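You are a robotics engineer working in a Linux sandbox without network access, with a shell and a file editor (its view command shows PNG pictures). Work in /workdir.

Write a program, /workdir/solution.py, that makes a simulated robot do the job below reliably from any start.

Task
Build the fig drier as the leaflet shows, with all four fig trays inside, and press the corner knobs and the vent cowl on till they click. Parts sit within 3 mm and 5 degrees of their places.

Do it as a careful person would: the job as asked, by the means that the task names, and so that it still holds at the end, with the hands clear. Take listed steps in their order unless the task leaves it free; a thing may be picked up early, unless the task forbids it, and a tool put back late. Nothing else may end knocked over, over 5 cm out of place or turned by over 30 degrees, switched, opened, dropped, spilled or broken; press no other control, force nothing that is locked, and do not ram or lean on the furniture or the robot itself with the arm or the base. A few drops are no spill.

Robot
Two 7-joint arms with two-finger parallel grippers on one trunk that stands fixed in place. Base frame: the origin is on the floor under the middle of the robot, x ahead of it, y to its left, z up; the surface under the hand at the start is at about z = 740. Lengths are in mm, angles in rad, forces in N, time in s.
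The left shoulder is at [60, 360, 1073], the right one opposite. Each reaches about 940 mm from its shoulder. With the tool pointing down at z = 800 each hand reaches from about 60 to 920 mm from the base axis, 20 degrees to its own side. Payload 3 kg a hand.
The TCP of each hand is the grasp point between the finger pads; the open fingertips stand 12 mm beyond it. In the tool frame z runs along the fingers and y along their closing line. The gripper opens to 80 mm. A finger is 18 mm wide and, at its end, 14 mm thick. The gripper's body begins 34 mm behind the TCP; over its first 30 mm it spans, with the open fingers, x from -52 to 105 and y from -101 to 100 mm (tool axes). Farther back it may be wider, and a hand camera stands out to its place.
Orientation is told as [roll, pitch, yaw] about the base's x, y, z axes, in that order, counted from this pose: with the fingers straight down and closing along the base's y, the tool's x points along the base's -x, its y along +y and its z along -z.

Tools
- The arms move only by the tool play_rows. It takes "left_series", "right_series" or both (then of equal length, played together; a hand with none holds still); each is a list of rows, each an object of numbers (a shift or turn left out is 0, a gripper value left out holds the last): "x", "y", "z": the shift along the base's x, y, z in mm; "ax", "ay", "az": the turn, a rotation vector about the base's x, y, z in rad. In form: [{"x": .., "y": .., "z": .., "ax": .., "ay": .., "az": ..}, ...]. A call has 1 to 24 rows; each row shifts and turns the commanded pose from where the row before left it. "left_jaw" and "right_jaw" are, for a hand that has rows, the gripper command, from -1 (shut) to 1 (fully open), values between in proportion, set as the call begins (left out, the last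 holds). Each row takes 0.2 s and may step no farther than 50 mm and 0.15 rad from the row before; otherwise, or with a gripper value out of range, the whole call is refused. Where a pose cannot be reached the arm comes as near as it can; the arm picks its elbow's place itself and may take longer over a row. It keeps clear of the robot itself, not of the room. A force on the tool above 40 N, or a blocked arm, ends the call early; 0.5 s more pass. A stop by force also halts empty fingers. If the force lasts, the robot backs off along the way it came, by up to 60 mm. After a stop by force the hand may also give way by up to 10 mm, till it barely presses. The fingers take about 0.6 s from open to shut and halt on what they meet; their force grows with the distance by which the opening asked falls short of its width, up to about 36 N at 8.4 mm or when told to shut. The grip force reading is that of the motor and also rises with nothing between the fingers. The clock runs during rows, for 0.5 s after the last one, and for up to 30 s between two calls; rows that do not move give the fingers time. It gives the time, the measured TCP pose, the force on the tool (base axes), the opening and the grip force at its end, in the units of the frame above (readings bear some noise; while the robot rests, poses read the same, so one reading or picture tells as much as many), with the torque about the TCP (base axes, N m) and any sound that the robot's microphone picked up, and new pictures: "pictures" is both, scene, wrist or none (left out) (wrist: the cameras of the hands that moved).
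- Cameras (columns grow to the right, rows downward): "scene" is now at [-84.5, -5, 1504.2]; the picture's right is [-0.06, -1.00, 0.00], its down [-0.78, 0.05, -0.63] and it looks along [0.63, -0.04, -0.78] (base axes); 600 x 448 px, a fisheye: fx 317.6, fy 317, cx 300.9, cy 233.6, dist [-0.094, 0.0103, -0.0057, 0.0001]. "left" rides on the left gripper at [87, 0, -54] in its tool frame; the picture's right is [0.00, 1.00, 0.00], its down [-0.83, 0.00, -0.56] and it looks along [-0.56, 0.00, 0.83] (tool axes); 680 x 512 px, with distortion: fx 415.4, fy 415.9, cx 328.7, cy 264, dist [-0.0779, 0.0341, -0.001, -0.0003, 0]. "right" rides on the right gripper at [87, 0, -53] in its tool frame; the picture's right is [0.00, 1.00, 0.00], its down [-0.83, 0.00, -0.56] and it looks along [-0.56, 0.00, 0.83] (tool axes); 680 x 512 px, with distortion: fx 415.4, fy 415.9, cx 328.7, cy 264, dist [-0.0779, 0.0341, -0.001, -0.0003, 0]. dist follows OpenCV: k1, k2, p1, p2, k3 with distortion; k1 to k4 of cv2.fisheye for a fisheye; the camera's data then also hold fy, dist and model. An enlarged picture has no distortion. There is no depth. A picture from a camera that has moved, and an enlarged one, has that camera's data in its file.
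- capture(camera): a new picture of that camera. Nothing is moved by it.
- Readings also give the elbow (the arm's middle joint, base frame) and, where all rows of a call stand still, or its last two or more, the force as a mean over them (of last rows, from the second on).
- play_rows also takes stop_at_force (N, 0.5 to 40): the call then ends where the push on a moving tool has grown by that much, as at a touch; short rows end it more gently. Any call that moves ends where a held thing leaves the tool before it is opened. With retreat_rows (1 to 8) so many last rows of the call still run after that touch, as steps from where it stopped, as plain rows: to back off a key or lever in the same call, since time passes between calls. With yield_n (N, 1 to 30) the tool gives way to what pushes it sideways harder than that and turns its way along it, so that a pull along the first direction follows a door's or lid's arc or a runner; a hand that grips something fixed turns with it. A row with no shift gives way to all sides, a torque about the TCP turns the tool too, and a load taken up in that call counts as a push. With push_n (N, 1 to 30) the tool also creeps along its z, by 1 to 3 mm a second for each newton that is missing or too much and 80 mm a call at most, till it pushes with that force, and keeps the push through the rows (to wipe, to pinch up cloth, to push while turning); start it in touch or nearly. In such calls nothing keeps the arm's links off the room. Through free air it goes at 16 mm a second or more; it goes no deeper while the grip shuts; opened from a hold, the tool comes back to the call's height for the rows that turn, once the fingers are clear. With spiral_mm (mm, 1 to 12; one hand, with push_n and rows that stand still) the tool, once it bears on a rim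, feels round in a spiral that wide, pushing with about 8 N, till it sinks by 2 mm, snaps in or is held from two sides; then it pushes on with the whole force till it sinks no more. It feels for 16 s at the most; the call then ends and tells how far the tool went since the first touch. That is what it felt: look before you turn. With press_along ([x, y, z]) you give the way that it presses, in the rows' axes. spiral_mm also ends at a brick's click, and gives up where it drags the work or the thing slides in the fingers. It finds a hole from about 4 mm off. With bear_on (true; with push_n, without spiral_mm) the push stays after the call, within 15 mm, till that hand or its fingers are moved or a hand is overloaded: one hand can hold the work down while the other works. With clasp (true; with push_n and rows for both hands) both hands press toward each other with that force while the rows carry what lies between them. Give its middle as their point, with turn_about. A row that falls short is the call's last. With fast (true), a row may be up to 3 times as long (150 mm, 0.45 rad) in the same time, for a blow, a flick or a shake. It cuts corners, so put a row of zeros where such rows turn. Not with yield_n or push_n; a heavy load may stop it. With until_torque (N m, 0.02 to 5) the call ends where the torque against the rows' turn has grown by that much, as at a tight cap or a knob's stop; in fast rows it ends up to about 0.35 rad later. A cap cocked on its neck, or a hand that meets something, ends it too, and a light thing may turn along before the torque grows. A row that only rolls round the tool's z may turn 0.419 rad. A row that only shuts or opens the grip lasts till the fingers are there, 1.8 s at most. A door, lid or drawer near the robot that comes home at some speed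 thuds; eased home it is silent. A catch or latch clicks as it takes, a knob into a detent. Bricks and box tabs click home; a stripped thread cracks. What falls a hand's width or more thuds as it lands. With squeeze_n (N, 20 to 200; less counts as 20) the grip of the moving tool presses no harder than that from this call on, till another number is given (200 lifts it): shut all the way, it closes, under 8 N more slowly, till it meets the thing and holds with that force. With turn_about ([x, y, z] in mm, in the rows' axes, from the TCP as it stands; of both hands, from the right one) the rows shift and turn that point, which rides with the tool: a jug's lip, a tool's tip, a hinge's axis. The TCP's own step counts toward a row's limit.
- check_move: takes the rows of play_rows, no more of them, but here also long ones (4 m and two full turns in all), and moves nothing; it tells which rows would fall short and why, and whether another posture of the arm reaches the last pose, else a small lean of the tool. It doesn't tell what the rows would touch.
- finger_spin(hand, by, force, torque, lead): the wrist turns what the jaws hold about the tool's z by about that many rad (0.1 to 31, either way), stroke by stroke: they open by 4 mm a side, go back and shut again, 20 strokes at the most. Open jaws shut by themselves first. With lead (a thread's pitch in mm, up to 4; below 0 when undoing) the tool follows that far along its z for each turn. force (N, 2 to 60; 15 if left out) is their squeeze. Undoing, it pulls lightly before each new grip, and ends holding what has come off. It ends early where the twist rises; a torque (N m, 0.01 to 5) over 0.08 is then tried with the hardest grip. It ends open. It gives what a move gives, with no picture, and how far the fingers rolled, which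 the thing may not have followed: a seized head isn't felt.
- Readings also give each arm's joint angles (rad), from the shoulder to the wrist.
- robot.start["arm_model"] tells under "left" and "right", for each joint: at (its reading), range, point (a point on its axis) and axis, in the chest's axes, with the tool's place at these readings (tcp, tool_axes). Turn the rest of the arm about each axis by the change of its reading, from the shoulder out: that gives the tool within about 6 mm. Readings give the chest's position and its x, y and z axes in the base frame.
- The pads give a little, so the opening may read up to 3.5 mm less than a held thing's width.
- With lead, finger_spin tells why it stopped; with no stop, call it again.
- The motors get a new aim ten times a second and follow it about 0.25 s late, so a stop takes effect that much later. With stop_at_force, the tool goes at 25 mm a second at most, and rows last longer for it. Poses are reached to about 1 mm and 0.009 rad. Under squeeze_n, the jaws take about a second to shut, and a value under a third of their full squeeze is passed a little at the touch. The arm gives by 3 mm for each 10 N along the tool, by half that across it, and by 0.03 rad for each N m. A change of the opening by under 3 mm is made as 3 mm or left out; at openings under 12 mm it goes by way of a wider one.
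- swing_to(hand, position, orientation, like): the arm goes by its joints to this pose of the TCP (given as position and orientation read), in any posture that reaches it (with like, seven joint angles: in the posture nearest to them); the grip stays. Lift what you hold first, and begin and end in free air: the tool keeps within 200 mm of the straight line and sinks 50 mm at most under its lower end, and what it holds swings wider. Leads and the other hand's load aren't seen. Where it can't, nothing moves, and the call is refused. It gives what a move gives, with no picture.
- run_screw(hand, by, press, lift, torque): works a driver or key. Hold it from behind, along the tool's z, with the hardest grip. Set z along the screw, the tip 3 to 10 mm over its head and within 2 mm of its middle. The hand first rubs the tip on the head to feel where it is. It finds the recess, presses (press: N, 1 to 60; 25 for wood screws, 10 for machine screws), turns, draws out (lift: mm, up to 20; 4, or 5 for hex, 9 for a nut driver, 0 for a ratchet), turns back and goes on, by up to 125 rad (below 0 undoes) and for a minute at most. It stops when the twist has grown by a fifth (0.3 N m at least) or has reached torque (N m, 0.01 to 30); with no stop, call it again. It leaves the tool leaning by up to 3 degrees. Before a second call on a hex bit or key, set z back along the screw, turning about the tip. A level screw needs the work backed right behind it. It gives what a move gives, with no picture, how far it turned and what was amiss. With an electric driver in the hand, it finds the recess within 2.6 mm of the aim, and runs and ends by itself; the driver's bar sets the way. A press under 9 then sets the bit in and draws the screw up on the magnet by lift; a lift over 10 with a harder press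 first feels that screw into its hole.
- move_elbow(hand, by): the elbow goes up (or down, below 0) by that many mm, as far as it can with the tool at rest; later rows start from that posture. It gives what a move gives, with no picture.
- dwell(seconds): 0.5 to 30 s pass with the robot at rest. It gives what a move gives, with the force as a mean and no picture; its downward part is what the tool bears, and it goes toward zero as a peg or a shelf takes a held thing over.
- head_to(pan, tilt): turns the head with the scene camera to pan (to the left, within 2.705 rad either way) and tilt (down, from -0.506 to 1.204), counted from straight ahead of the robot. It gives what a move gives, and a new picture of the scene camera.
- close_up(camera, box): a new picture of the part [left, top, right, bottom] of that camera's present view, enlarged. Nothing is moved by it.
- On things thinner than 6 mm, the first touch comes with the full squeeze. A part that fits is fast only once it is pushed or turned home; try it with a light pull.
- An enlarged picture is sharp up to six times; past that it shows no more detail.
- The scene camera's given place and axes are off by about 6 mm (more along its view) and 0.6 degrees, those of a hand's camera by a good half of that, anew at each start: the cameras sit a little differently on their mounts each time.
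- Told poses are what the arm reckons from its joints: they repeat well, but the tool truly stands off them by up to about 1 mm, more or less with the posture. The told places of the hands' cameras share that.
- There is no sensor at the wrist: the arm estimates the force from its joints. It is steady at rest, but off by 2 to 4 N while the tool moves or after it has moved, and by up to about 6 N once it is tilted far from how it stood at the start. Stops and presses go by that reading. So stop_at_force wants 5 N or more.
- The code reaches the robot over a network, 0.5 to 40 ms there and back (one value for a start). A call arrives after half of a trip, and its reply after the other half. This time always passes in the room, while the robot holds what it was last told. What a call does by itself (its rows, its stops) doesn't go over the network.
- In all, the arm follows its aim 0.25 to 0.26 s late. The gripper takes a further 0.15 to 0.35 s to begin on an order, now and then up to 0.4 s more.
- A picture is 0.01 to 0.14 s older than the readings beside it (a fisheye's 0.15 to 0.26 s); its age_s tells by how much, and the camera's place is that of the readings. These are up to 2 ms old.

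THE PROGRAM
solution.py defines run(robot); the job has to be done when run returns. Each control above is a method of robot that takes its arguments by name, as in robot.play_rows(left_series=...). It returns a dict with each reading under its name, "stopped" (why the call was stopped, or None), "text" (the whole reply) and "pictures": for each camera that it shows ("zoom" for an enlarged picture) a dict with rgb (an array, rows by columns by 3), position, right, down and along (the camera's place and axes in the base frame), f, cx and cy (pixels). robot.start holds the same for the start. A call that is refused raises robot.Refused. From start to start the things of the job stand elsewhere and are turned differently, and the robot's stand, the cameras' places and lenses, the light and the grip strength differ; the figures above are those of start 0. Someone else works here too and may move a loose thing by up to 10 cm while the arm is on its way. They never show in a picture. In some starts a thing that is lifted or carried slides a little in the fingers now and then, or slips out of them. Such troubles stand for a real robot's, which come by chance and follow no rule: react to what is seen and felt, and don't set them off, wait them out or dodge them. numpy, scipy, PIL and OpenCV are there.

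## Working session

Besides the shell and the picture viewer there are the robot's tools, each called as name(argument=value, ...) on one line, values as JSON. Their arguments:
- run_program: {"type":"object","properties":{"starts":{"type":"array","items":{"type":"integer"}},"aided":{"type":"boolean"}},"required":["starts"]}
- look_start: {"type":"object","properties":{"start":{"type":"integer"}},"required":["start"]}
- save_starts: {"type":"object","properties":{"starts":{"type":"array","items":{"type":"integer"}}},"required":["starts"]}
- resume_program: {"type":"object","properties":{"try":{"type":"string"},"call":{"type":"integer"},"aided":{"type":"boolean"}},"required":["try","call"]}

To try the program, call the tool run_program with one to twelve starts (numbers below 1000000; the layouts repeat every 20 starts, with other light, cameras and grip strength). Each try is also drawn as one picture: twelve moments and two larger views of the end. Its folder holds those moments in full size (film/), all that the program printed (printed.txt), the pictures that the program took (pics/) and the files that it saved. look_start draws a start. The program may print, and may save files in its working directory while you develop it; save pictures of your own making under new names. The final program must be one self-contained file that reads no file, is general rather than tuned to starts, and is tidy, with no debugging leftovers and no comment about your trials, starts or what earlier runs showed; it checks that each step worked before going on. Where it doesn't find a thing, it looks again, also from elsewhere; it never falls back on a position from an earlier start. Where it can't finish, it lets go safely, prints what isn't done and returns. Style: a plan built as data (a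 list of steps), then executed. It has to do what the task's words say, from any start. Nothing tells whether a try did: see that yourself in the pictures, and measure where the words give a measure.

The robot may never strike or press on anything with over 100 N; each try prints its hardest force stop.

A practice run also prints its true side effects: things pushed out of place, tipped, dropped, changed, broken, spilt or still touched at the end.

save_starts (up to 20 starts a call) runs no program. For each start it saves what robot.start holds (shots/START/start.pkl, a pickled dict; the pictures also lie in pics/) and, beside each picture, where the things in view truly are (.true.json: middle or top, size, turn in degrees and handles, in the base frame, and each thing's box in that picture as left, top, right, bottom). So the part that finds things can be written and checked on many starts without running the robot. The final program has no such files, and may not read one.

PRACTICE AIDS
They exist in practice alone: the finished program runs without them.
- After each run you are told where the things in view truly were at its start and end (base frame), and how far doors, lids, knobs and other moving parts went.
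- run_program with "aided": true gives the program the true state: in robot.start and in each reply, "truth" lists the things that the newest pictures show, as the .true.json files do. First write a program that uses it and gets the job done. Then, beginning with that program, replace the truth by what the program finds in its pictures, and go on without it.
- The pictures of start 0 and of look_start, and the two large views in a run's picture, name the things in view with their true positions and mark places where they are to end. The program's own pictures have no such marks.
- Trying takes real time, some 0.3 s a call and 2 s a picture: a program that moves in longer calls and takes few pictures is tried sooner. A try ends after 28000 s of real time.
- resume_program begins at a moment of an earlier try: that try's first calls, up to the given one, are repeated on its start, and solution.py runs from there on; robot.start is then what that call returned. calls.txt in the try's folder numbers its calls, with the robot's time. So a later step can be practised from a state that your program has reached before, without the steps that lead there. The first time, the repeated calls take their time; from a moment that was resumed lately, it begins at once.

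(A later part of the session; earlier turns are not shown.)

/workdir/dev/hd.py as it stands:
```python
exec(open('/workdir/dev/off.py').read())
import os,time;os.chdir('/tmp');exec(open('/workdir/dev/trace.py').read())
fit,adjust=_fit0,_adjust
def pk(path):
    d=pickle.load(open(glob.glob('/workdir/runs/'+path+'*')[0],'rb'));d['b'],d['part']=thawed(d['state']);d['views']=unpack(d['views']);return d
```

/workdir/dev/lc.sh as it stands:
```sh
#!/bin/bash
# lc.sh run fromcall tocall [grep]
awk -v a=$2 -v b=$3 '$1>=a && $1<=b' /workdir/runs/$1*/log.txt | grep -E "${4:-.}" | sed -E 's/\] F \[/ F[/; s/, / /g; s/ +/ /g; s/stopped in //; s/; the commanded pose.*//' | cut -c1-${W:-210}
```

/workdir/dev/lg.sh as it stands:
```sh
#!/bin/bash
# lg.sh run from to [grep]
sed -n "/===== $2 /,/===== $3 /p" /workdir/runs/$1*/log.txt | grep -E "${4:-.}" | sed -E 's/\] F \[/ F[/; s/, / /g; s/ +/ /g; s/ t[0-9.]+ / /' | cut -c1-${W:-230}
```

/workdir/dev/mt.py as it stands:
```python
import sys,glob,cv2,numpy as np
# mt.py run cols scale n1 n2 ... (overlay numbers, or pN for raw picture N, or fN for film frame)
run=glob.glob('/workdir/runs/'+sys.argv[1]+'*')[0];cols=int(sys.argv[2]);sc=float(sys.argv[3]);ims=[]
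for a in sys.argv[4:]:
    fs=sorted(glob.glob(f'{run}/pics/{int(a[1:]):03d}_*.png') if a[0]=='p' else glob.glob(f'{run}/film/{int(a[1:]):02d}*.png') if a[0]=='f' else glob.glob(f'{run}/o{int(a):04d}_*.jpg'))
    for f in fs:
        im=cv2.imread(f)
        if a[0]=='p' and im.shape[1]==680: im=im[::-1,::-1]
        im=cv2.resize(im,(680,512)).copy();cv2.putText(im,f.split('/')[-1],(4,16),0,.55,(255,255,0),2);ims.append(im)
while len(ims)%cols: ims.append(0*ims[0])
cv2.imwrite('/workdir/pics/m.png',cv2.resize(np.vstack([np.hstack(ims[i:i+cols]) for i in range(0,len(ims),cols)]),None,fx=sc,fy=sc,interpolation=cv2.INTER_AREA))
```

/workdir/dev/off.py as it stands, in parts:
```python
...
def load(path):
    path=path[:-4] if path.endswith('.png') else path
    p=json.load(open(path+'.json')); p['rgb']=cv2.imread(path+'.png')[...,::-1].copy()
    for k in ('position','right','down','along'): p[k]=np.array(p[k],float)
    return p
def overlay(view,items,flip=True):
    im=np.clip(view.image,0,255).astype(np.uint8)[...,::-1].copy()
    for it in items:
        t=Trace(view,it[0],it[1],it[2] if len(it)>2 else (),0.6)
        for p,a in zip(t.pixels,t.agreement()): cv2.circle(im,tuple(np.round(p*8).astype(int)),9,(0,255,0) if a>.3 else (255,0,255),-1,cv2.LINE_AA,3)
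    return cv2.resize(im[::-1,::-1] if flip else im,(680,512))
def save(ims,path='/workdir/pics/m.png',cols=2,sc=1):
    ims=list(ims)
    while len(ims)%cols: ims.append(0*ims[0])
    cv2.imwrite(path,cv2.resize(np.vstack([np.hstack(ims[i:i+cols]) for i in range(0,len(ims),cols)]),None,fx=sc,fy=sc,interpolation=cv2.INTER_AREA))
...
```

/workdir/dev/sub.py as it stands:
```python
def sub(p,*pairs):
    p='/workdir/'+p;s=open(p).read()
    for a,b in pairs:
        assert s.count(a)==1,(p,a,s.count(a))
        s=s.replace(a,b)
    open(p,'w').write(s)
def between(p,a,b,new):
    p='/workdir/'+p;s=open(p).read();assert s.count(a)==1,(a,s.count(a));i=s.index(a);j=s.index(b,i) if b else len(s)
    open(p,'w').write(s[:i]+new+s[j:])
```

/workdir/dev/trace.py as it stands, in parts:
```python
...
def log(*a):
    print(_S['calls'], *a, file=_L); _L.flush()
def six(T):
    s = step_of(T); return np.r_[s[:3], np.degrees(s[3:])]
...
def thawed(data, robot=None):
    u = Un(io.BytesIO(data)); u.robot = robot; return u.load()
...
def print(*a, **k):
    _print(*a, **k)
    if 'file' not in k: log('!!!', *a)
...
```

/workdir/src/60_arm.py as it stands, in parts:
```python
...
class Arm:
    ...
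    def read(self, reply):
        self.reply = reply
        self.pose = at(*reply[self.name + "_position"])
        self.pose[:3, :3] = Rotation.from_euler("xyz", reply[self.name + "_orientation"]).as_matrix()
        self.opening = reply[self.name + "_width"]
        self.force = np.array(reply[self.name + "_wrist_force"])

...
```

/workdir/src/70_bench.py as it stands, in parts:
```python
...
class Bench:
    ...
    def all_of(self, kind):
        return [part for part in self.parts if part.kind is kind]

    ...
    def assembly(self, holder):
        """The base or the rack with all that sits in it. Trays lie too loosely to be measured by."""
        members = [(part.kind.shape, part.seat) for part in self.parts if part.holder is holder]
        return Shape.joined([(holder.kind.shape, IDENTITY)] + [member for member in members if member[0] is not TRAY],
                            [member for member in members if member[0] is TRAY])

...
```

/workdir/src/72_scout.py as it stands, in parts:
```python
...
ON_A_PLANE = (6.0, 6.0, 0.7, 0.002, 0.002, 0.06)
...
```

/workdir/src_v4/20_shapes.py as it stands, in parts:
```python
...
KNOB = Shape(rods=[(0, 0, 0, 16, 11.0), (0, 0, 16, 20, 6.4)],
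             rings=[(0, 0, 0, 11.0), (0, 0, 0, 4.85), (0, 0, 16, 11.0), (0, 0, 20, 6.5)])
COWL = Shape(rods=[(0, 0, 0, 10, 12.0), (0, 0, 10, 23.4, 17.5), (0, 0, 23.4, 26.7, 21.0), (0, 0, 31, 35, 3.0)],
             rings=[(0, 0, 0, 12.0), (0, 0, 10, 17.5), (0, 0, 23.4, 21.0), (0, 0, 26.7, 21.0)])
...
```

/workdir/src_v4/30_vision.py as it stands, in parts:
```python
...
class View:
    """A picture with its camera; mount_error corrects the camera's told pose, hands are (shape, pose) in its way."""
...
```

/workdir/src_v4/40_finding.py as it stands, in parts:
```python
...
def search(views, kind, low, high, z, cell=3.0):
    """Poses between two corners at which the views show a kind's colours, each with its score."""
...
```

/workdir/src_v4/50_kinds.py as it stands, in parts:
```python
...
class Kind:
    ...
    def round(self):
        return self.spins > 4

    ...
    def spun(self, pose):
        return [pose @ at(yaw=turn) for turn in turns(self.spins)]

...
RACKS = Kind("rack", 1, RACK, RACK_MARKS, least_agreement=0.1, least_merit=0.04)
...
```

View /workdir/pics/m.png

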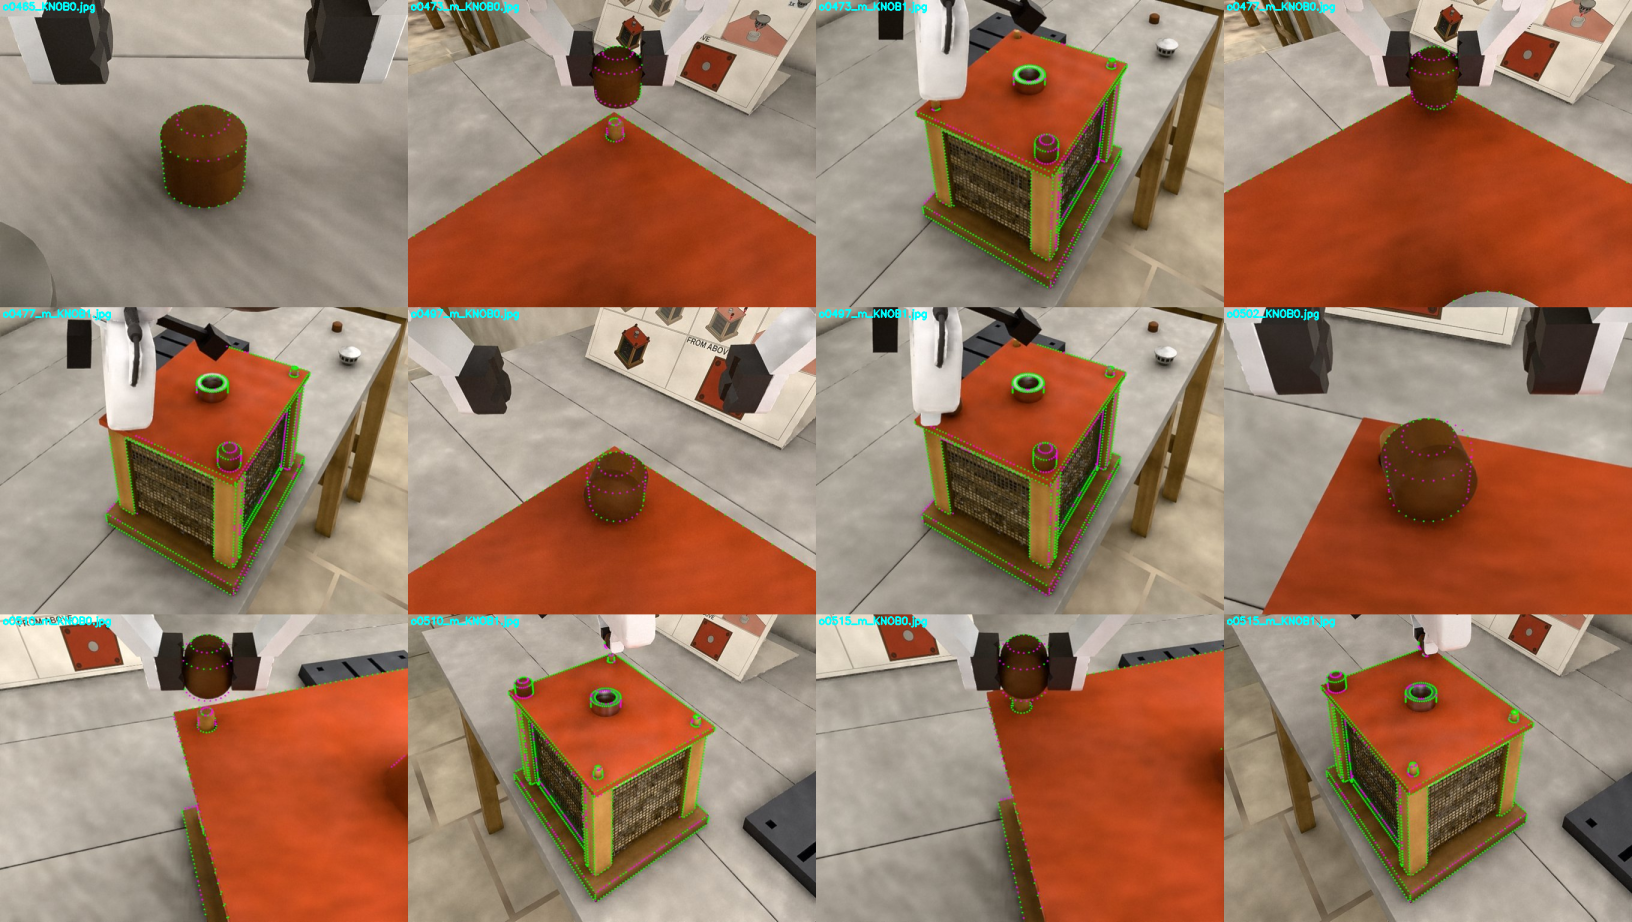

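```bash
cd /workdir && python3 - <<'E'
import glob,re
for f in sorted(glob.glob('runs/0[23]*/log.txt')):
    L=open(f).read().split('\n'); g=None
    for l in L:
        m=re.search(r'grip (\w+) (corner knob|vent cowl) (\w+) +tilt ([\d.]+)',l)
        if m: g=(l.split()[0],)+m.groups(); t0=None
        elif ' grip ' in l: g=None
        elif g and 'fit sight' in l: t0=re.search(r'tilt(\d+)',l); t0=t0 and t0.group(1)
        elif g and ' adj ' in l and 'true' in l:
            if float(g[4])>0.05 or g[3]!='20' : print(f[5:-8],g,'before',t0,'|',l.split()[2],re.search(r'at \[(.*?)\]',l).group(1),re.search(r'true.*',l).group(0))
            g=None
E
```

```text
022_start11 ('352', 'right', 'corner knob', '19', '0.15') before 0 | line_up 677.2 166.6 942.1 0.2 -0.0 32.7 true [677.0, 165.0] z942.0 yaw-28.0 tilt0
022_start11 ('433', 'right', 'corner knob', '19', '0.15') before 0 | line_up 684.6 -1.1 940.0 -0.1 0.4 33.1 true [685.0, -2.0] z940.0 yaw142.0 tilt0
022_start2 ('322', 'right', 'corner knob', '19', '0.15') before 0 | line_up 785.6 -2.1 941.0 0.4 -1.1 32.3 true [786.0, -3.0] z943.0 yaw-37.0 tilt1
028_start10 ('495', 'right', 'corner knob', '18', '0.30') before 0 | line_up 736.2 124.1 941.2 -0.9 1.7 41.4 true [736.0, 125.0] z941.0 yaw-30.0 tilt0
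028_start10 ('630', 'right', 'corner knob', '40', '0.15') before 0 | sight_load 687.8 -178.9 784.4 152.5 -20.6 79.2 true [692.0, -180.0] z765.0 yaw177.0 tilt57
028_start14 ('431', 'right', 'corner knob', '19', '0.15') before 0 | line_up 737.6 73.1 937.6 0.5 -1.0 31.5 true [736.0, 72.0] z938.0 yaw-155.0 tilt0
028_start2 ('357', 'right', 'corner knob', '19', '0.15') before 0 | line_up 785.3 -2.3 941.0 -0.4 -0.1 32.4 true [786.0, -3.0] z942.0 yaw-37.0 tilt0
033_start10 ('408', 'right', 'corner knob', '19', '0.15') before 0 | line_up 735.7 110.6 937.5 0.0 0.9 38.7 true [734.0, 111.0] z939.0 yaw-33.0 tilt1
033_start15 ('432', 'right', 'corner knob', '19', '0.15') before 0 | line_up 716.8 111.9 942.1 0.2 -0.8 30.8 true [714.0, 112.0] z943.0 yaw-45.0 tilt0
033_start16 ('488', 'right', 'corner knob', '18', '0.30') before 0 | line_up 545.1 1.3 939.6 -0.1 0.8 35.5 true [543.0, 2.0] z940.0 yaw124.0 tilt1
034_start0 ('331', 'right', 'corner knob', 'rough', '0.50') before 0 | sight_load 893.8 -470.6 766.1 0.3 -0.2 175.8 true [894.0, -472.0] z767.0 yaw44.0 tilt0
036_start20 ('392', 'right', 'corner knob', 'rough', '0.50') before 0 | sight_load 888.8 -475.0 763.4 1.0 -0.5 159.6 true [890.0, -474.0] z766.0 yaw29.0 tilt0
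036_start20 ('513', 'right', 'corner knob', '18', '0.30') before 0 | line_up 594.2 -145.8 941.1 -0.1 -1.0 22.1 true [593.0, -145.0] z943.0 yaw55.0 tilt0
036_start22 ('383', 'right', 'corner knob', '19', '0.15') before 0 | line_up 776.8 -2.6 942.9 0.1 0.0 32.0 true [778.0, -3.0] z944.0 yaw-51.0 tilt0
036_start24 ('439', 'right', 'corner knob', '19', '0.15') before 0 | line_up 763.8 29.6 940.6 0.6 -0.6 31.6 true [763.0, 30.0] z941.0 yaw-93.0 tilt1
036_start24 ('504', 'right', 'corner knob', '18', '0.30') before 0 | line_up 768.1 -138.0 942.0 0.0 -0.9 17.0 true [768.0, -137.0] z942.0 yaw-37.0 tilt0
036_start26 ('461', 'right', 'corner knob', '19', '0.15') before 0 | line_up 682.8 174.3 940.5 -0.3 0.6 45.1 true [683.0, 176.0] z941.0 yaw147.0 tilt0
036_start26 ('569', 'right', 'vent cowl', '19', '0.15') before 0 | line_up 613.9 89.6 948.6 -0.1 0.3 45.1 true [614.0, 91.0] z949.0 yaw-147.0 tilt1
036_start27 ('355', 'right', 'corner knob', '18', '0.30') before 0 | line_up 755.8 99.5 942.3 -0.3 1.4 38.3 true [757.0, 99.0] z943.0 yaw120.0 tilt0
036_start29 ('547', 'right', 'vent cowl', '18', '0.30') before 0 | line_up 621.6 16.5 947.9 0.2 -0.7 28.5 true [623.0, 17.0] z948.0 yaw104.0 tilt0
036_start31 ('167', 'right', 'corner knob', '25', '0.73') before 0 | sight_load 891.5 -418.1 763.8 -1.0 0.7 134.7 true [893.0, -417.0] z763.0 yaw90.0 tilt1
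036_start31 ('464', 'right', 'corner knob', '19', '0.15') before 0 | line_up 681.8 162.4 936.8 0.2 -0.1 47.2 true [679.0, 161.0] z936.0 yaw-13.0 tilt9
```

```bash
cd /workdir && python3 dev/mt.py 036_start24 4 0.6 51 535 555; sed -n '/^def hand_shape/,/^$/p' src/20_shapes.py; sed -n '/^KNOB = /,/^$/p' src/20_shapes.py | head -20
```

```text
def hand_shape(opening):
    """The gripper about its grasp point: z is up the fingers, y across them, the camera is at -x."""
    fingers = [box(-half, half, side * opening / 2, side * (opening / 2 + thickness), z0, z1) for side in (1, -1)
               for half, thickness, z0, z1 in ((9, 14, -FINGERTIP, 2), (10, 20, 2, 14), (11, 26, 14, 34))]
    return Shape(meshes=fingers + [box(-32, 32, -101, 101, 34, 100), box(-105, 52, -17, 17, 36, 80),
                                   box(-48, 48, -48, 48, 100, 260), box(-35, 35, -88, 0, 95, 140)])

KNOB = Shape(rods=[(0, 0, 0, 16, 11.0), (0, 0, 16, 20, 6.4)],
             rings=[(0, 0, 0, 11.0), (0, 0, 0, 4.85), (0, 0, 16, 11.0), (0, 0, 20, 6.5)])
COWL = Shape(rods=[(0, 0, 0, 10, 12.0), (0, 0, 10, 23.4, 17.5), (0, 0, 23.4, 26.7, 21.0), (0, 0, 31, 35, 3.0)],
             rings=[(0, 0, 0, 12.0), (0, 0, 10, 17.5), (0, 0, 23.4, 21.0), (0, 0, 26.7, 21.0)])
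RACK = Shape(boxes=[box(-105, 101, -89, 89, 0, 22)])
FRAMES_IN_RACK = (at(-85.5, 0, 22), at(75.5, 0, 22, math.pi))
SCREENS_IN_RACK = (at(-25, 0, 5), at(25, 0, 5))
FULL_RACK = Shape.joined([(RACK, IDENTITY)] + [(FRAME, pose) for pose in FRAMES_IN_RACK]
                         + [(SCREEN, pose) for pose in SCREENS_IN_RACK])
WHOLE_DRIER = Shape(meshes=[box(-104, 104, -87, 87, 0, 188)])
TABLE = Shape(boxes=[box(0, 700, -650, 650, -30, 0)], step=8.0)
FINGERTIP = 12.0    # beyond the grasp point
FINGER_BACK = 53.0  # from the grasp point to the back of a fully open finger
```

View /workdir/pics/m.png

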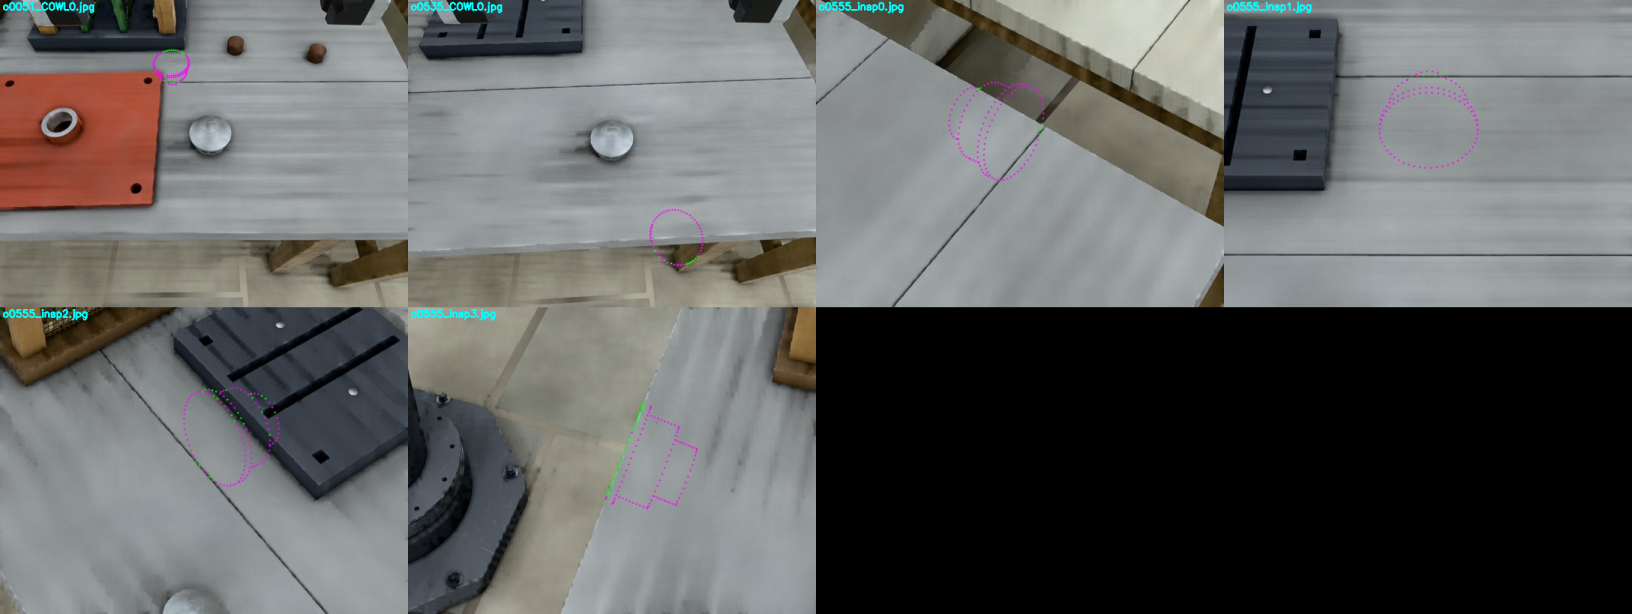

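```bash
cd /workdir && W=220 dev/lc.sh 036_start31 462 480 | grep -v " adj "
```

```text
462 set_jaws<pick r t690.4 2 [0. 0. 0.] -> [563.4 -372.1 971.9] [-0.002 0.002 0.035 F[2.0 3.3 0.5] w 41.9 
463 cross<travel r t692.4 7 [54.8 0.8 1. ] -> [618.3 -372.1 973.1] [0.002 -0.15 0.028 F[0.8 0.3 0.1] w 41.9 
464 cross<travel r t693.9 5 [ -0.1 0.8 -183.1] -> [618.5 -371.2 790.8] [0.0 -0.152 0.03 F[1.8 2.3 -0.4] w 41.9 
464 grip right corner knob 19 tilt 0.15
465 fit sight<close_on KNOB q=0.77 [624.2 -369.8 740.4 -0.0 -0.0 1.8] d [-0.1 1.3 0.8 -0.0 -0.0 -0.0] true [625.0 -369.0] z740.0 yaw-58.0 tilt0
466 settle<close_on r t694.7 1 [ 0.9 1.3 -8.9] -> [619.2 -369.4 781.1] [0.0 -0.15 0.03 F[1.1 1.7 1.2] w 41.9 
467 settle<close_on r t695.5 1 [0. 0. 1.] -> [619.3 -369.6 782.3] [0.0 -0.152 0.03 F[0.3 1.1 -1.1] w 41.9 
468 feel<close_on r t697.4 7 [ 3.9 0.1 -25.7] -> [624.2 -369.7 756.4] [0.0 -0.15 0.03 F[1.0 0.7 -0.1] w 41.9 
469 set_jaws<close_on r t699.0 2 [0. 0. 0.] -> [624.1 -369.4 756.4] [0.0 -0.152 0.037 F[1.7 0.5 -1.2] w 20.8 
470 pick<fetch r t700.1 3 [ 0. 0. 30.] -> [622.9 -369.6 786.2] [0.0 -0.15 0.037 F[2.1 -0.8 -1.2] w 20.8 
471 cross<travel r t704.6 19 [ 58.2 531.2 170.5] -> [682.2 161.9 956.8] [0.002 -0.159 0.824 F[1.9 1.2 -1.1] w 20.6 
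474 settle<engage r t706.5 1 [ -2.2 0.5 -15. ] -> [679.8 162.2 942.4] [0.0 -0.159 0.824 F[1.1 1.4 0.0] w 20.6 
475 engage<set_on r t708.3 6 [ 0. 0. -8.] -> [680.0 162.4 935.2] [0.0 -0.159 0.825 F[0.3 1.6 3.6] w 20.6 
478 feel<set_on r t711.1 5 [ 0. 0. -6.3] -> [680.3 162.4 935.1] [0.0 -0.162 0.826 F[1.4 1.5 2.0] w 20.6 STOP touch row 5 
479 set_jaws<let_go r t712.4 2 [0. 0. 0.] -> [680.3 162.5 935.0] [0.0 -0.162 0.826 F[1.2 1.5 0.9] w 41.5 
480 set_on<build_in r t713.6 3 [-3.3 -3.6 29.6] -> [676.4 158.2 964.9] [0.0 -0.164 0.826 F[1.6 1.1 -0.5] w 41.5 
```

```bash
cd /workdir && W=200 dev/lg.sh 036_start32 19 20 "grip|fit sight|feel|!!! p" | head -14; python3 - <<'E'
import glob,re,numpy as np
out={'KNOB':[],'COWL':[]}
for f in sorted(glob.glob('/workdir/runs/03[36]*/log.txt')):
    L=open(f).read().split('\n'); last=None;z0=None
    for l in L:
        m=re.search(r'adj engage (KNOB|COWL).*rel \[(\S+) (\S+) (\S+)',l)
        if m: last=(m.group(1),float(m.group(4)))
        m=re.search(r'^\d+ (engage<set_on|feel<set_on).*-> \[(\S+), (\S+), (\S+)\]',l)
        if m and m.group(1)=='engage<set_on': z0=float(m.group(4).rstrip(']'))if 0 else float(re.search(r'-> \[\S+, \S+, ([\d.]+)',l).group(1))
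        elif m and last: out[last[0]].append((last[1],round(last[1]+float(re.search(r'-> \[\S+, \S+, ([\d.]+)',l).group(1))-z0,1),'T' if 'STOP' in l else ''))
for k,v in out.items(): print(k,' '.join(f'{a}>{b}{c}' for a,b,c in v))
E
```

```text
556 grip right corner knob rough tilt 0.20
557 fit sight<close_on KNOB q=0.72 [854.5 -142.3 739.5 -0.0 0.0 171.7] d [-0.3 0.6 -0.5 0.0 0.0 0.0] true [855.0 -142.0] z740.0 yaw-80.0 tilt0
563 feel<close_on r 7 [ 5. 1.4 -25.5] -> [856.5 -137.3 782.3] [-0.217 -0.061 1.569 F[-1.4 1.1 -1.6] w 34.3 STOP stopped in row 7 (right hand): the arm was blocked (forearm on something outside); the c
564 !!! press corner knob 4 on till it clicks: the fingers met something beside the corner knob
571 grip right corner knob rough tilt 0.20
572 fit sight<close_on KNOB q=0.70 [854.4 -141.3 739.5 0.0 -0.0 171.7] d [2.3 3.1 -0.4 -0.0 -0.0 0.0] true [855.0 -142.0] z740.0 yaw-80.0 tilt0
575 feel<close_on r 7 [ 5. 1.4 -25.5] -> [857.0 -137.4 781.8] [-0.215 -0.065 1.575 F[-1.0 1.5 -2.9] w 34.1 STOP stopped in row 7 (right hand): the arm was blocked (forearm on something outside); the c
576 !!! press corner knob 4 on till it clicks: the fingers met something beside the corner knob
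595 grip right corner knob rough tilt 0.20
596 fit sight<close_on KNOB q=0.75 [854.5 -141.0 739.0 -1.5 -0.1 171.7] d [0.1 0.8 -0.0 -0.0 -0.0 0.0] true [855.0 -142.0] z740.0 yaw-80.0 tilt0
598 feel<close_on r 7 [ 5. 1.4 -25.5] -> [857.8 -139.3 784.4] [-0.215 -0.061 1.58 F[-0.3 1.3 -2.9] w 33.6 STOP stopped in row 7 (right hand): the arm was blocked (forearm on something outside); the co
599 !!! press corner knob 4 on till it clicks: the fingers met something beside the corner knob
615 !!! press corner knob 4 on till it clicks: no corner knob can be reached
615 !!! press corner knob 4 on till it clicks: no corner knob can be reached
KNOB 173.0>169.8 172.7>169.2 173.8>173.6T 173.9>169.8T 173.9>168.3 174.4>168.7 173.8>168.3 174.0>168.2 174.2>170.9T 173.7>168.1T 173.5>168.3 173.6>168.6 173.8>168.2 173.9>168.8 172.8>169.1 172.4>169.5 173.9>168.6 174.0>168.9 173.7>168.5 172.5>169.3 173.6>169.3 173.5>168.7 174.2>169.6 173.4>168.9 173.4>167.9 174.0>168.3 174.0>168.5 172.9>168.8 173.5>168.5 174.3>173.1T 173.1>168.6 173.7>168.4 174.7>168.8 174.3>167.9 174.5>173.7T 174.0>169.5 174.8>174.5T 175.2>172.9T 174.7>172.4T 173.0>168.7 173.0>169.2 173.3>168.1 173.3>167.9 172.1>169.8 173.2>168.2 174.1>168.8 171.6>169.3 173.4>167.9 174.2>169.1 173.6>168.7 175.0>174.0T 172.9>169.3 172.8>168.4 172.4>169.2 174.1>168.7 173.4>168.8 175.0>174.9T 173.2>168.7 174.1>169.0T 173.8>168.4
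COWL 178.6>175.3 178.3>174.9 179.0>175.9 179.0>175.4 179.6>175.8 179.4>175.4 179.2>175.4 179.0>175.7 179.3>176.0 178.7>175.5 178.8>175.7 178.4>175.7
```

```bash
cd /workdir && W=190 dev/lg.sh 036_start25 5 6 "grip|fit|locate|!!!" | head -14; W=190 dev/lg.sh 036_start24 5 6 "grip|STOP|HEARD|!!!"; W=190 dev/lg.sh 036_start23 15 16 "grip|STOP|HEARD|!!!"
```

```text
83 locate rack [29.6 30.1 10.4] [837.8 -258.5 742.3 0.0 0.0 -92.9] d [-0.2 1.2 0.4 -0.1 0.0 177.4]
85 locate rack [33.6 27.2 13.7] [836.7 -258.8 742.5 -0.1 -0.1 -93.4] d [0.3 -1.0 0.3 -0.0 -0.1 -0.4]
88 grip right side frame 0 tilt 0.00
89 fit sight<close_on FRAME q=0.33 [832.6 -337.9 763.1 -0.7 0.9 86.8] d [-3.7 -0.5 -1.6 0.1 1.0 0.2] true [835.0 -334.0] z748.0 yaw-90.0 tilt0
90 !!! peg the nearer side frame into the base: the side frame is not where it was
93 locate rack [31.7 30.2 31.1] [836.5 -258.7 742.4 -0.1 -0.1 -93.2] d [-0.1 -0.2 -0.2 -0.0 0.0 0.1]
96 grip right side frame 0 tilt 0.00
97 fit sight<close_on FRAME q=0.32 [832.9 -335.8 763.0 0.0 -0.0 87.1] d [-1.7 -0.8 -1.5 -0.0 -0.1 0.4] true [835.0 -334.0] z748.0 yaw-90.0 tilt0
98 !!! peg the nearer side frame into the base: the side frame is not where it was
111 !!! inspect side frame True q [60.7 60.2 39.5 36.3] mid [836.5 -332.5 833.9] tilt 0 true [835.0 -334.0] z748.0 yaw-90.0 tilt0 18s
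117 grip right side frame 0 tilt 0.00
118 fit sight<close_on FRAME q=0.67 [836.0 -339.0 761.0 0.1 0.0 90.3] d [-0.0 0.5 0.1 0.1 -0.0 -0.0] true [835.0 -334.0] z748.0 yaw-90.0 tilt0
81 grip right side frame 0 tilt 0.00
87 pick<fetch r 3 [ 0. 0. 30.] -> [813.7 -391.4 928.8] [-0.007 -0.002 0.004 F[2.5 -1.7 0.6] w 0.0 STOP stopped in row 3 (right hand): the held thing left the tool; the commanded pose is now 
88 !!! peg the nearer side frame into the base: the side frame slipped out of the fingers
101 !!! inspect side frame True q [72.5 72.3 46.5 45.7] mid [833.7 -383.9 835.1] tilt 0 true [834.0 -383.0] z748.0 yaw-90.0 tilt0 18s
107 grip right side frame 0 tilt 0.00
340 grip right drier roof 1 tilt 0.00
346 pick<fetch r 3 [ 0. 0. 30.] -> [633.7 -236.1 792.2] [0.0 -0.003 0.005 F[0.2 1.3 0.8] w 25.5 STOP stopped in row 3 (right hand): the held thing left the tool; the commanded pose is now th
346 !!! set the roof on the pegs: the right arm was stopped in row 3 (right hand): the held thing left the tool; the commanded pose is now the measured one
348 !!! set the roof on the pegs: the drier roof slipped out of the fingers
402 !!! inspect drier roof True q [83.2 83.1 27.8 20.7] mid [634.2 -238.0 750.9] tilt 0 true [633.0 -237.0] z740.0 yaw-90.0 tilt0 35s
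409 grip right drier roof 1 tilt 0.00
```

```bash
cd /workdir && ls runs/036_start25/pics | head -5; ls runs/036_start25/pics | wc -l; ls runs/036_start25/pics | grep -E "^08[0-9]"; cat runs/036_start25/pics/083_zoom.json | head -c 700; echo; cat dev/off.py; grep -h "locate rack" runs/036*/log.txt | cut -c1-130
```

```text
000_left.json
000_left.png
000_right.json
000_right.png
000_scene.json
326
085_zoom.json
085_zoom.png

import glob,json,sys
for f in sorted(glob.glob('/workdir/src/*.py')): exec(compile(open(f).read(),f,'exec'))
np.set_printoptions(precision=2,suppress=True,linewidth=170)
def load(path):
    path=path[:-4] if path.endswith('.png') else path
    p=json.load(open(path+'.json')); p['rgb']=cv2.imread(path+'.png')[...,::-1].copy()
    for k in ('position','right','down','along'): p[k]=np.array(p[k],float)
    return p
def overlay(view,items,flip=True):
    im=np.clip(view.image,0,255).astype(np.uint8)[...,::-1].copy()
    for it in items:
        t=Trace(view,it[0],it[1],it[2] if len(it)>2 else (),0.6)
        for p,a in zip(t.pixels,t.agreement()): cv2.circle(im,tuple(np.round(p*8).astype(int)),9,(0,255,0) if a>.3 else (255,0,255),-1,cv2.LINE_AA,3)
    return cv2.resize(im[::-1,::-1] if flip else im,(680,512))
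def save(ims,path='/workdir/pics/m.png',cols=2,sc=1):
    ims=list(ims)
    while len(ims)%cols: ims.append(0*ims[0])
    cv2.imwrite(path,cv2.resize(np.vstack([np.hstack(ims[i:i+cols]) for i in range(0,len(ims),cols)]),None,fx=sc,fy=sc,interpolation=cv2.INTER_AREA))
def six(T): return np.r_[T[:3,3],np.degrees(Rotation.from_matrix(T[:3,:3]).as_rotvec())]
79   locate rack [56.4 38.5 56.0] [834.3 -306.5 736.9 -0.0 0.1 90.2] d [0.9 2.1 -1.2 0.0 0.1 0.3]
122   locate rack [56.8 36.8 55.9] [835.5 -306.6 738.1 -0.1 -0.1 90.2] d [-0.1 -1.2 1.2 -0.1 -0.1 -0.0]
165   locate rack [60.2 56.7 59.8] [835.2 -306.9 737.5 -0.2 0.0 90.2] d [-0.3 0.3 -0.5 0.0 0.2 0.0]
331   locate rack [65.4 34.2 57.2] [835.3 -307.4 736.2 -0.2 0.1 90.3] d [-0.5 -0.1 -1.3 0.1 0.1 0.1]
76   locate rack [55.2 35.7 54.8] [835.9 -303.3 738.5 -0.2 -0.2 90.1] d [1.0 3.5 1.9 -0.2 0.0 0.1]
127   locate rack [61.2 36.3 60.4] [837.2 -303.3 739.2 -0.4 -0.3 90.1] d [-0.0 -1.4 0.8 -0.2 0.0 0.0]
152   locate rack [71.5 64.2 70.5] [836.2 -303.5 738.4 -0.5 -0.3 90.1] d [-0.2 1.0 -0.8 -0.1 0.1 -0.0]
307   locate rack [74.8 40.4 74.1] [837.4 -302.9 738.0 -0.5 -0.3 90.3] d [0.6 -1.2 -0.4 0.0 -0.0 0.2]
56   locate rack [60.7 37.7 61.0] [835.4 -305.5 739.5 -0.2 -0.2 89.8] d [0.8 3.3 2.8 -0.2 -0.0 -0.3]
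98   locate rack [62.6 39.9 14.9] [834.9 -305.2 739.4 -0.2 -0.2 89.8] d [0.3 0.5 -0.1 -0.1 0.0 -0.0]
125   locate rack [66.7 62.0 65.1] [834.5 -305.4 738.5 -0.3 -0.2 89.8] d [-0.2 0.5 -0.9 0.0 0.1 0.0]
323   locate rack [65.4 33.7 65.9] [832.4 -305.6 741.1 -0.3 -0.2 89.5] d [-0.2 2.0 2.5 -0.1 0.0 -0.3]
73   locate rack [60.3 37.8 60.4] [837.3 -256.7 737.6 -0.2 -0.2 90.0] d [0.6 2.9 2.1 -0.2 0.0 0.0]
118   locate rack [62.2 40.9 61.9] [837.1 -256.4 737.3 -0.2 -0.2 90.2] d [0.3 0.2 -0.2 -0.0 -0.1 0.1]
145   locate rack [64.6 57.9 65.7] [837.4 -257.0 738.1 -0.6 -0.2 90.2] d [-0.5 -0.3 0.8 -0.2 0.3 -0.0]
307   locate rack [61.1 32.0 60.8] [837.8 -256.8 737.4 -0.5 -0.2 90.1] d [0.1 -0.4 -0.7 0.0 -0.0 -0.1]
78   locate rack [61.2 42.6 61.0] [834.6 -306.5 738.3 0.0 0.1 90.1] d [1.2 1.6 -0.9 0.1 0.1 0.4]
152   locate rack [67.3 39.7 32.1] [835.5 -306.6 739.0 -0.2 0.1 90.1] d [-0.1 -0.9 0.7 -0.2 0.1 0.1]
177   locate rack [64.7 60.8 64.0] [835.8 -306.9 738.3 -0.3 0.0 90.2] d [-0.3 -0.3 -0.7 -0.1 0.0 0.0]
348   locate rack [72.8 37.1 69.7] [836.2 -307.0 737.7 -0.4 0.0 90.2] d [-0.1 -0.4 -0.7 -0.0 0.0 0.1]
83   locate rack [29.6 30.1 10.4] [837.8 -258.5 742.3 0.0 0.0 -92.9] d [-0.2 1.2 0.4 -0.1 0.0 177.4]
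85   locate rack [33.6 27.2 13.7] [836.7 -258.8 742.5 -0.1 -0.1 -93.4] d [0.3 -1.0 0.3 -0.0 -0.1 -0.4]
93   locate rack [31.7 30.2 31.1] [836.5 -258.7 742.4 -0.1 -0.1 -93.2] d [-0.1 -0.2 -0.2 -0.0 0.0 0.1]
162   locate rack [32.5 24.9 39.6] [831.3 -255.7 743.4 -0.6 -0.4 -89.3] d [-2.7 -5.4 1.0 -0.0 -0.5 3.9]
170   locate rack [38.7 30.3 34.8] [832.5 -256.2 742.5 -0.6 -0.5 -89.9] d [0.5 1.3 -0.8 0.0 -0.1 -0.5]
216   locate rack [52.3 55.4 47.7] [836.6 -254.4 739.8 -0.2 0.3 90.4] d [-1.8 4.1 -2.7 -0.5 -0.0 -179.8]
218   locate rack [61.7 57.1 60.4] [835.6 -254.5 738.3 -0.0 0.3 90.3] d [-0.1 1.0 -1.4 0.1 -0.2 -0.1]
387   locate rack [61.2 28.5 60.0] [837.6 -254.1 737.2 -0.1 0.4 90.2] d [0.4 -2.0 -1.1 -0.0 0.1 -0.1]
64   locate rack [61.0 43.1 61.1] [835.8 -156.1 738.1 -0.1 -0.0 90.1] d [0.1 0.2 -1.1 -0.1 0.0 -0.0]
115   locate rack [64.9 37.5 18.2] [836.4 -157.0 738.1 -0.3 -0.1 90.0] d [-0.9 -0.6 0.0 -0.2 0.1 -0.1]
139   locate rack [66.7 62.6 67.0] [836.1 -157.0 737.5 -0.1 0.1 90.1] d [0.0 0.3 -0.7 0.3 -0.1 0.1]
370   locate rack [71.6 43.0 60.0] [836.2 -157.1 736.5 -0.1 0.2 89.8] d [-0.1 -0.1 -1.0 0.0 0.1 -0.3]
56   locate rack [63.7 38.9 64.1] [835.0 -203.4 737.8 -0.0 0.0 90.2] d [1.5 3.9 3.6 0.0 0.0 0.2]
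105   locate rack [64.1 41.2 60.5] [835.4 -204.2 736.7 -0.1 -0.0 90.3] d [-0.8 -0.4 -1.1 -0.1 -0.0 0.1]
128   locate rack [70.5 65.3 63.3] [835.0 -203.9 735.9 -0.2 0.1 90.3] d [0.3 0.5 -0.7 -0.0 0.1 -0.1]
294   locate rack [65.6 36.8 68.0] [832.3 -204.7 739.5 -0.5 -0.2 90.5] d [-0.7 2.7 3.6 -0.4 0.0 0.2]
55   locate rack [64.3 42.7 64.0] [834.9 -256.6 738.3 -0.2 -0.1 89.7] d [1.0 0.7 -0.5 -0.2 0.0 0.0]
106   locate rack [66.1 39.3 65.6] [835.8 -256.6 738.4 -0.3 -0.2 89.7] d [0.0 -0.9 0.1 -0.1 0.0 -0.0]
135   locate rack [70.6 62.2 70.9] [835.9 -256.7 736.3 -0.4 -0.3 89.7] d [-0.1 -0.1 -2.1 -0.1 0.0 0.0]
300   locate rack [79.4 37.8 76.9] [835.8 -256.5 735.6 -0.4 -0.3 89.5] d [0.2 0.1 -0.7 0.1 0.0 -0.2]
99   locate rack [64.7 43.2 25.5] [833.4 -255.2 738.3 -0.0 0.0 89.7] d [1.2 1.6 1.1 0.0 0.0 0.0]
165   locate rack [63.2 43.0 24.8] [833.2 -254.9 737.5 -0.1 0.0 89.7] d [0.3 0.2 -0.8 -0.0 0.0 -0.0]
192   locate rack [64.0 59.3 65.4] [833.5 -255.4 738.4 -0.3 -0.0 89.8] d [-0.5 -0.2 1.0 -0.2 0.1 0.1]
351   locate rack [63.4 33.2 64.8] [830.2 -255.3 739.6 -0.4 -1.0 90.0] d [0.0 3.2 1.2 -0.6 -0.6 0.2]
71   locate rack [65.7 44.8 65.8] [835.8 -156.4 739.2 -0.1 -0.1 90.0] d [0.2 0.1 -0.6 -0.2 -0.0 -0.0]
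187   locate rack [70.6 41.4 70.0] [834.4 -157.3 739.2 -0.3 -0.1 90.0] d [-0.9 1.4 0.1 -0.1 0.2 -0.0]
210   locate rack [75.1 65.6 75.8] [835.6 -156.7 738.9 -0.2 0.1 89.9] d [0.6 -1.2 -0.3 0.1 0.1 -0.0]
372   locate rack [75.6 37.9 78.5] [836.2 -157.1 737.6 -0.5 -0.2 89.9] d [-0.4 -0.5 -1.4 -0.3 -0.0 -0.1]
157   locate rack [47.8 38.5 66.3] [834.8 -254.0 737.4 -0.0 -0.1 90.1] d [-2.4 -8.1 0.9 -0.1 -0.0 0.3]
210   locate rack [65.5 40.6 16.3] [835.5 -255.1 737.5 -0.2 -0.0 90.1] d [-1.1 -0.7 0.1 -0.0 0.1 -0.0]
237   locate rack [73.8 66.2 71.8] [835.2 -254.8 737.5 -0.2 0.0 90.1] d [0.3 0.3 -0.0 -0.0 0.1 -0.0]
401   locate rack [70.1 38.2 61.5] [836.5 -253.5 737.0 -0.2 0.0 90.3] d [1.3 -1.3 -0.5 0.0 -0.0 0.2]cat: runs/036_start25/pics/083_zoom.json: No such file or directory
```

```bash
cd /workdir && grep "part rack" runs/036_start25/log.txt; cat >> dev/hd.py <<'E'
def picno(run,call):
    n=0
    for l in open(glob.glob('/workdir/runs/'+run+'*')[0]+'/calls.txt'):
        w=l.split()
        if w and w[0].isdigit() and int(w[0])<=call and ('close_up' in l or 'head_to' in l): n+=1
    return n
def state(run,n): return thawed(open(glob.glob('/workdir/runs/'+run+'*')[0]+f'/state{n:02d}.pkl','rb').read())[0]
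def shot(run,call,arm): return View(load(glob.glob('/workdir/runs/'+run+'*')[0]+f'/pics/{picno(run,call):03d}_zoom'),arm.mount_error)
E
cat > /tmp/t1.py <<'E'
exec(open('/workdir/dev/hd.py').read())
b=state('036_start25',5); v=shot('036_start25',83,b.right); rack=b.all_of(RACKS)[0]; shape=b.assembly(rack)
print(six(rack.pose), v.pose[:3,3])
ims=[]
for pose in RACKS.spun(rack.pose):
  for m in (fit,scan):
    t=time.time(); p,q=m([v],shape,pose,ON_A_PLANE); print(m.__name__,six(p),q,time.time()-t); ims.append(overlay(v,[(shape,p)]))
save(ims,sc=.7)
E
python3 /tmp/t1.py
```

```text
6    part rack [ 839.07 -253.75  741.28   90.05] 
52    part rack [ 838.96 -258.33  741.89   89.69] 
[ 838.96 -258.33  741.89    0.      0.     89.69] [ 585.57  314.06 1020.12]
fit [ 838.96 -258.33  741.89    0.      0.     89.69] 0.0 0.017888307571411133
scan [ 839.69 -257.49  742.34    0.06   -0.04   90.94] 0.0 0.020166397094726562
fit [ 838.96 -258.33  741.89   -0.     -0.    -90.31] 0.0 0.01757645606994629
scan [ 838.23 -259.18  742.34   -0.04   -0.06  -89.06] 0.0 0.015956640243530273
```

```bash
cd /workdir && head -3 runs/036_start25/calls.txt; ls runs/036_start25/pics | grep png | sed -n '1,40p' | tr '\n' ' '; grep -cE "close_up|head_to" runs/036_start25/calls.txt;  ls runs/036_start25/pics | grep png | tail -2
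```

```text
1 3.0 s play_rows
2 7.5 s play_rows
3 8.8 s head_to
000_left.png 000_right.png 000_scene.png 004_scene.png 005_zoom.png 006_zoom.png 007_zoom.png 010_zoom.png 012_zoom.png 014_zoom.png 017_zoom.png 019_zoom.png 022_zoom.png 024_zoom.png 028_zoom.png 030_zoom.png 033_zoom.png 035_zoom.png 038_zoom.png 040_zoom.png 042_zoom.png 045_scene.png 046_zoom.png 047_zoom.png 048_zoom.png 051_zoom.png 053_zoom.png 055_zoom.png 059_zoom.png 063_zoom.png 067_zoom.png 071_zoom.png 077_zoom.png 085_zoom.png 096_zoom.png 101_zoom.png 104_zoom.png 108_zoom.png 113_zoom.png 117_zoom.png 160
641_zoom.png
642_zoom.png
```

```bash
cd /workdir && python3 - <<'E'
exec(open('dev/sub.py').read())
sub('dev/hd.py',("def shot(run,call,arm): return View(load(glob.glob('/workdir/runs/'+run+'*')[0]+f'/pics/{picno(run,call):03d}_zoom'),arm.mount_error)",
"def shot(run,call,arm): return View(load(sorted(glob.glob(glob.glob('/workdir/runs/'+run+'*')[0]+'/pics/*.png'),key=lambda f:int(f.split('/')[-1].split('_')[0]))[2+picno(run,call)]),arm.mount_error)"))
E
python3 /tmp/t1.py
```

```text
[ 838.96 -258.33  741.89    0.      0.     89.69] [ 672.18 -252.07 1197.8 ]
fit [ 841.57 -257.1   742.37    0.05   -0.06   88.86] 0.29645344614982605 0.05159950256347656
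scan [ 837.42 -253.25  737.4     0.2    -0.08   90.31] 0.5601560473442078 0.46266937255859375
fit [ 837.75 -258.53  742.26    0.03    0.03  -92.93] 0.30117252469062805 0.05222272872924805
scan [ 834.58 -254.56  741.77    0.03   -0.62  -89.64] 0.343530535697937 0.21502113342285156
```

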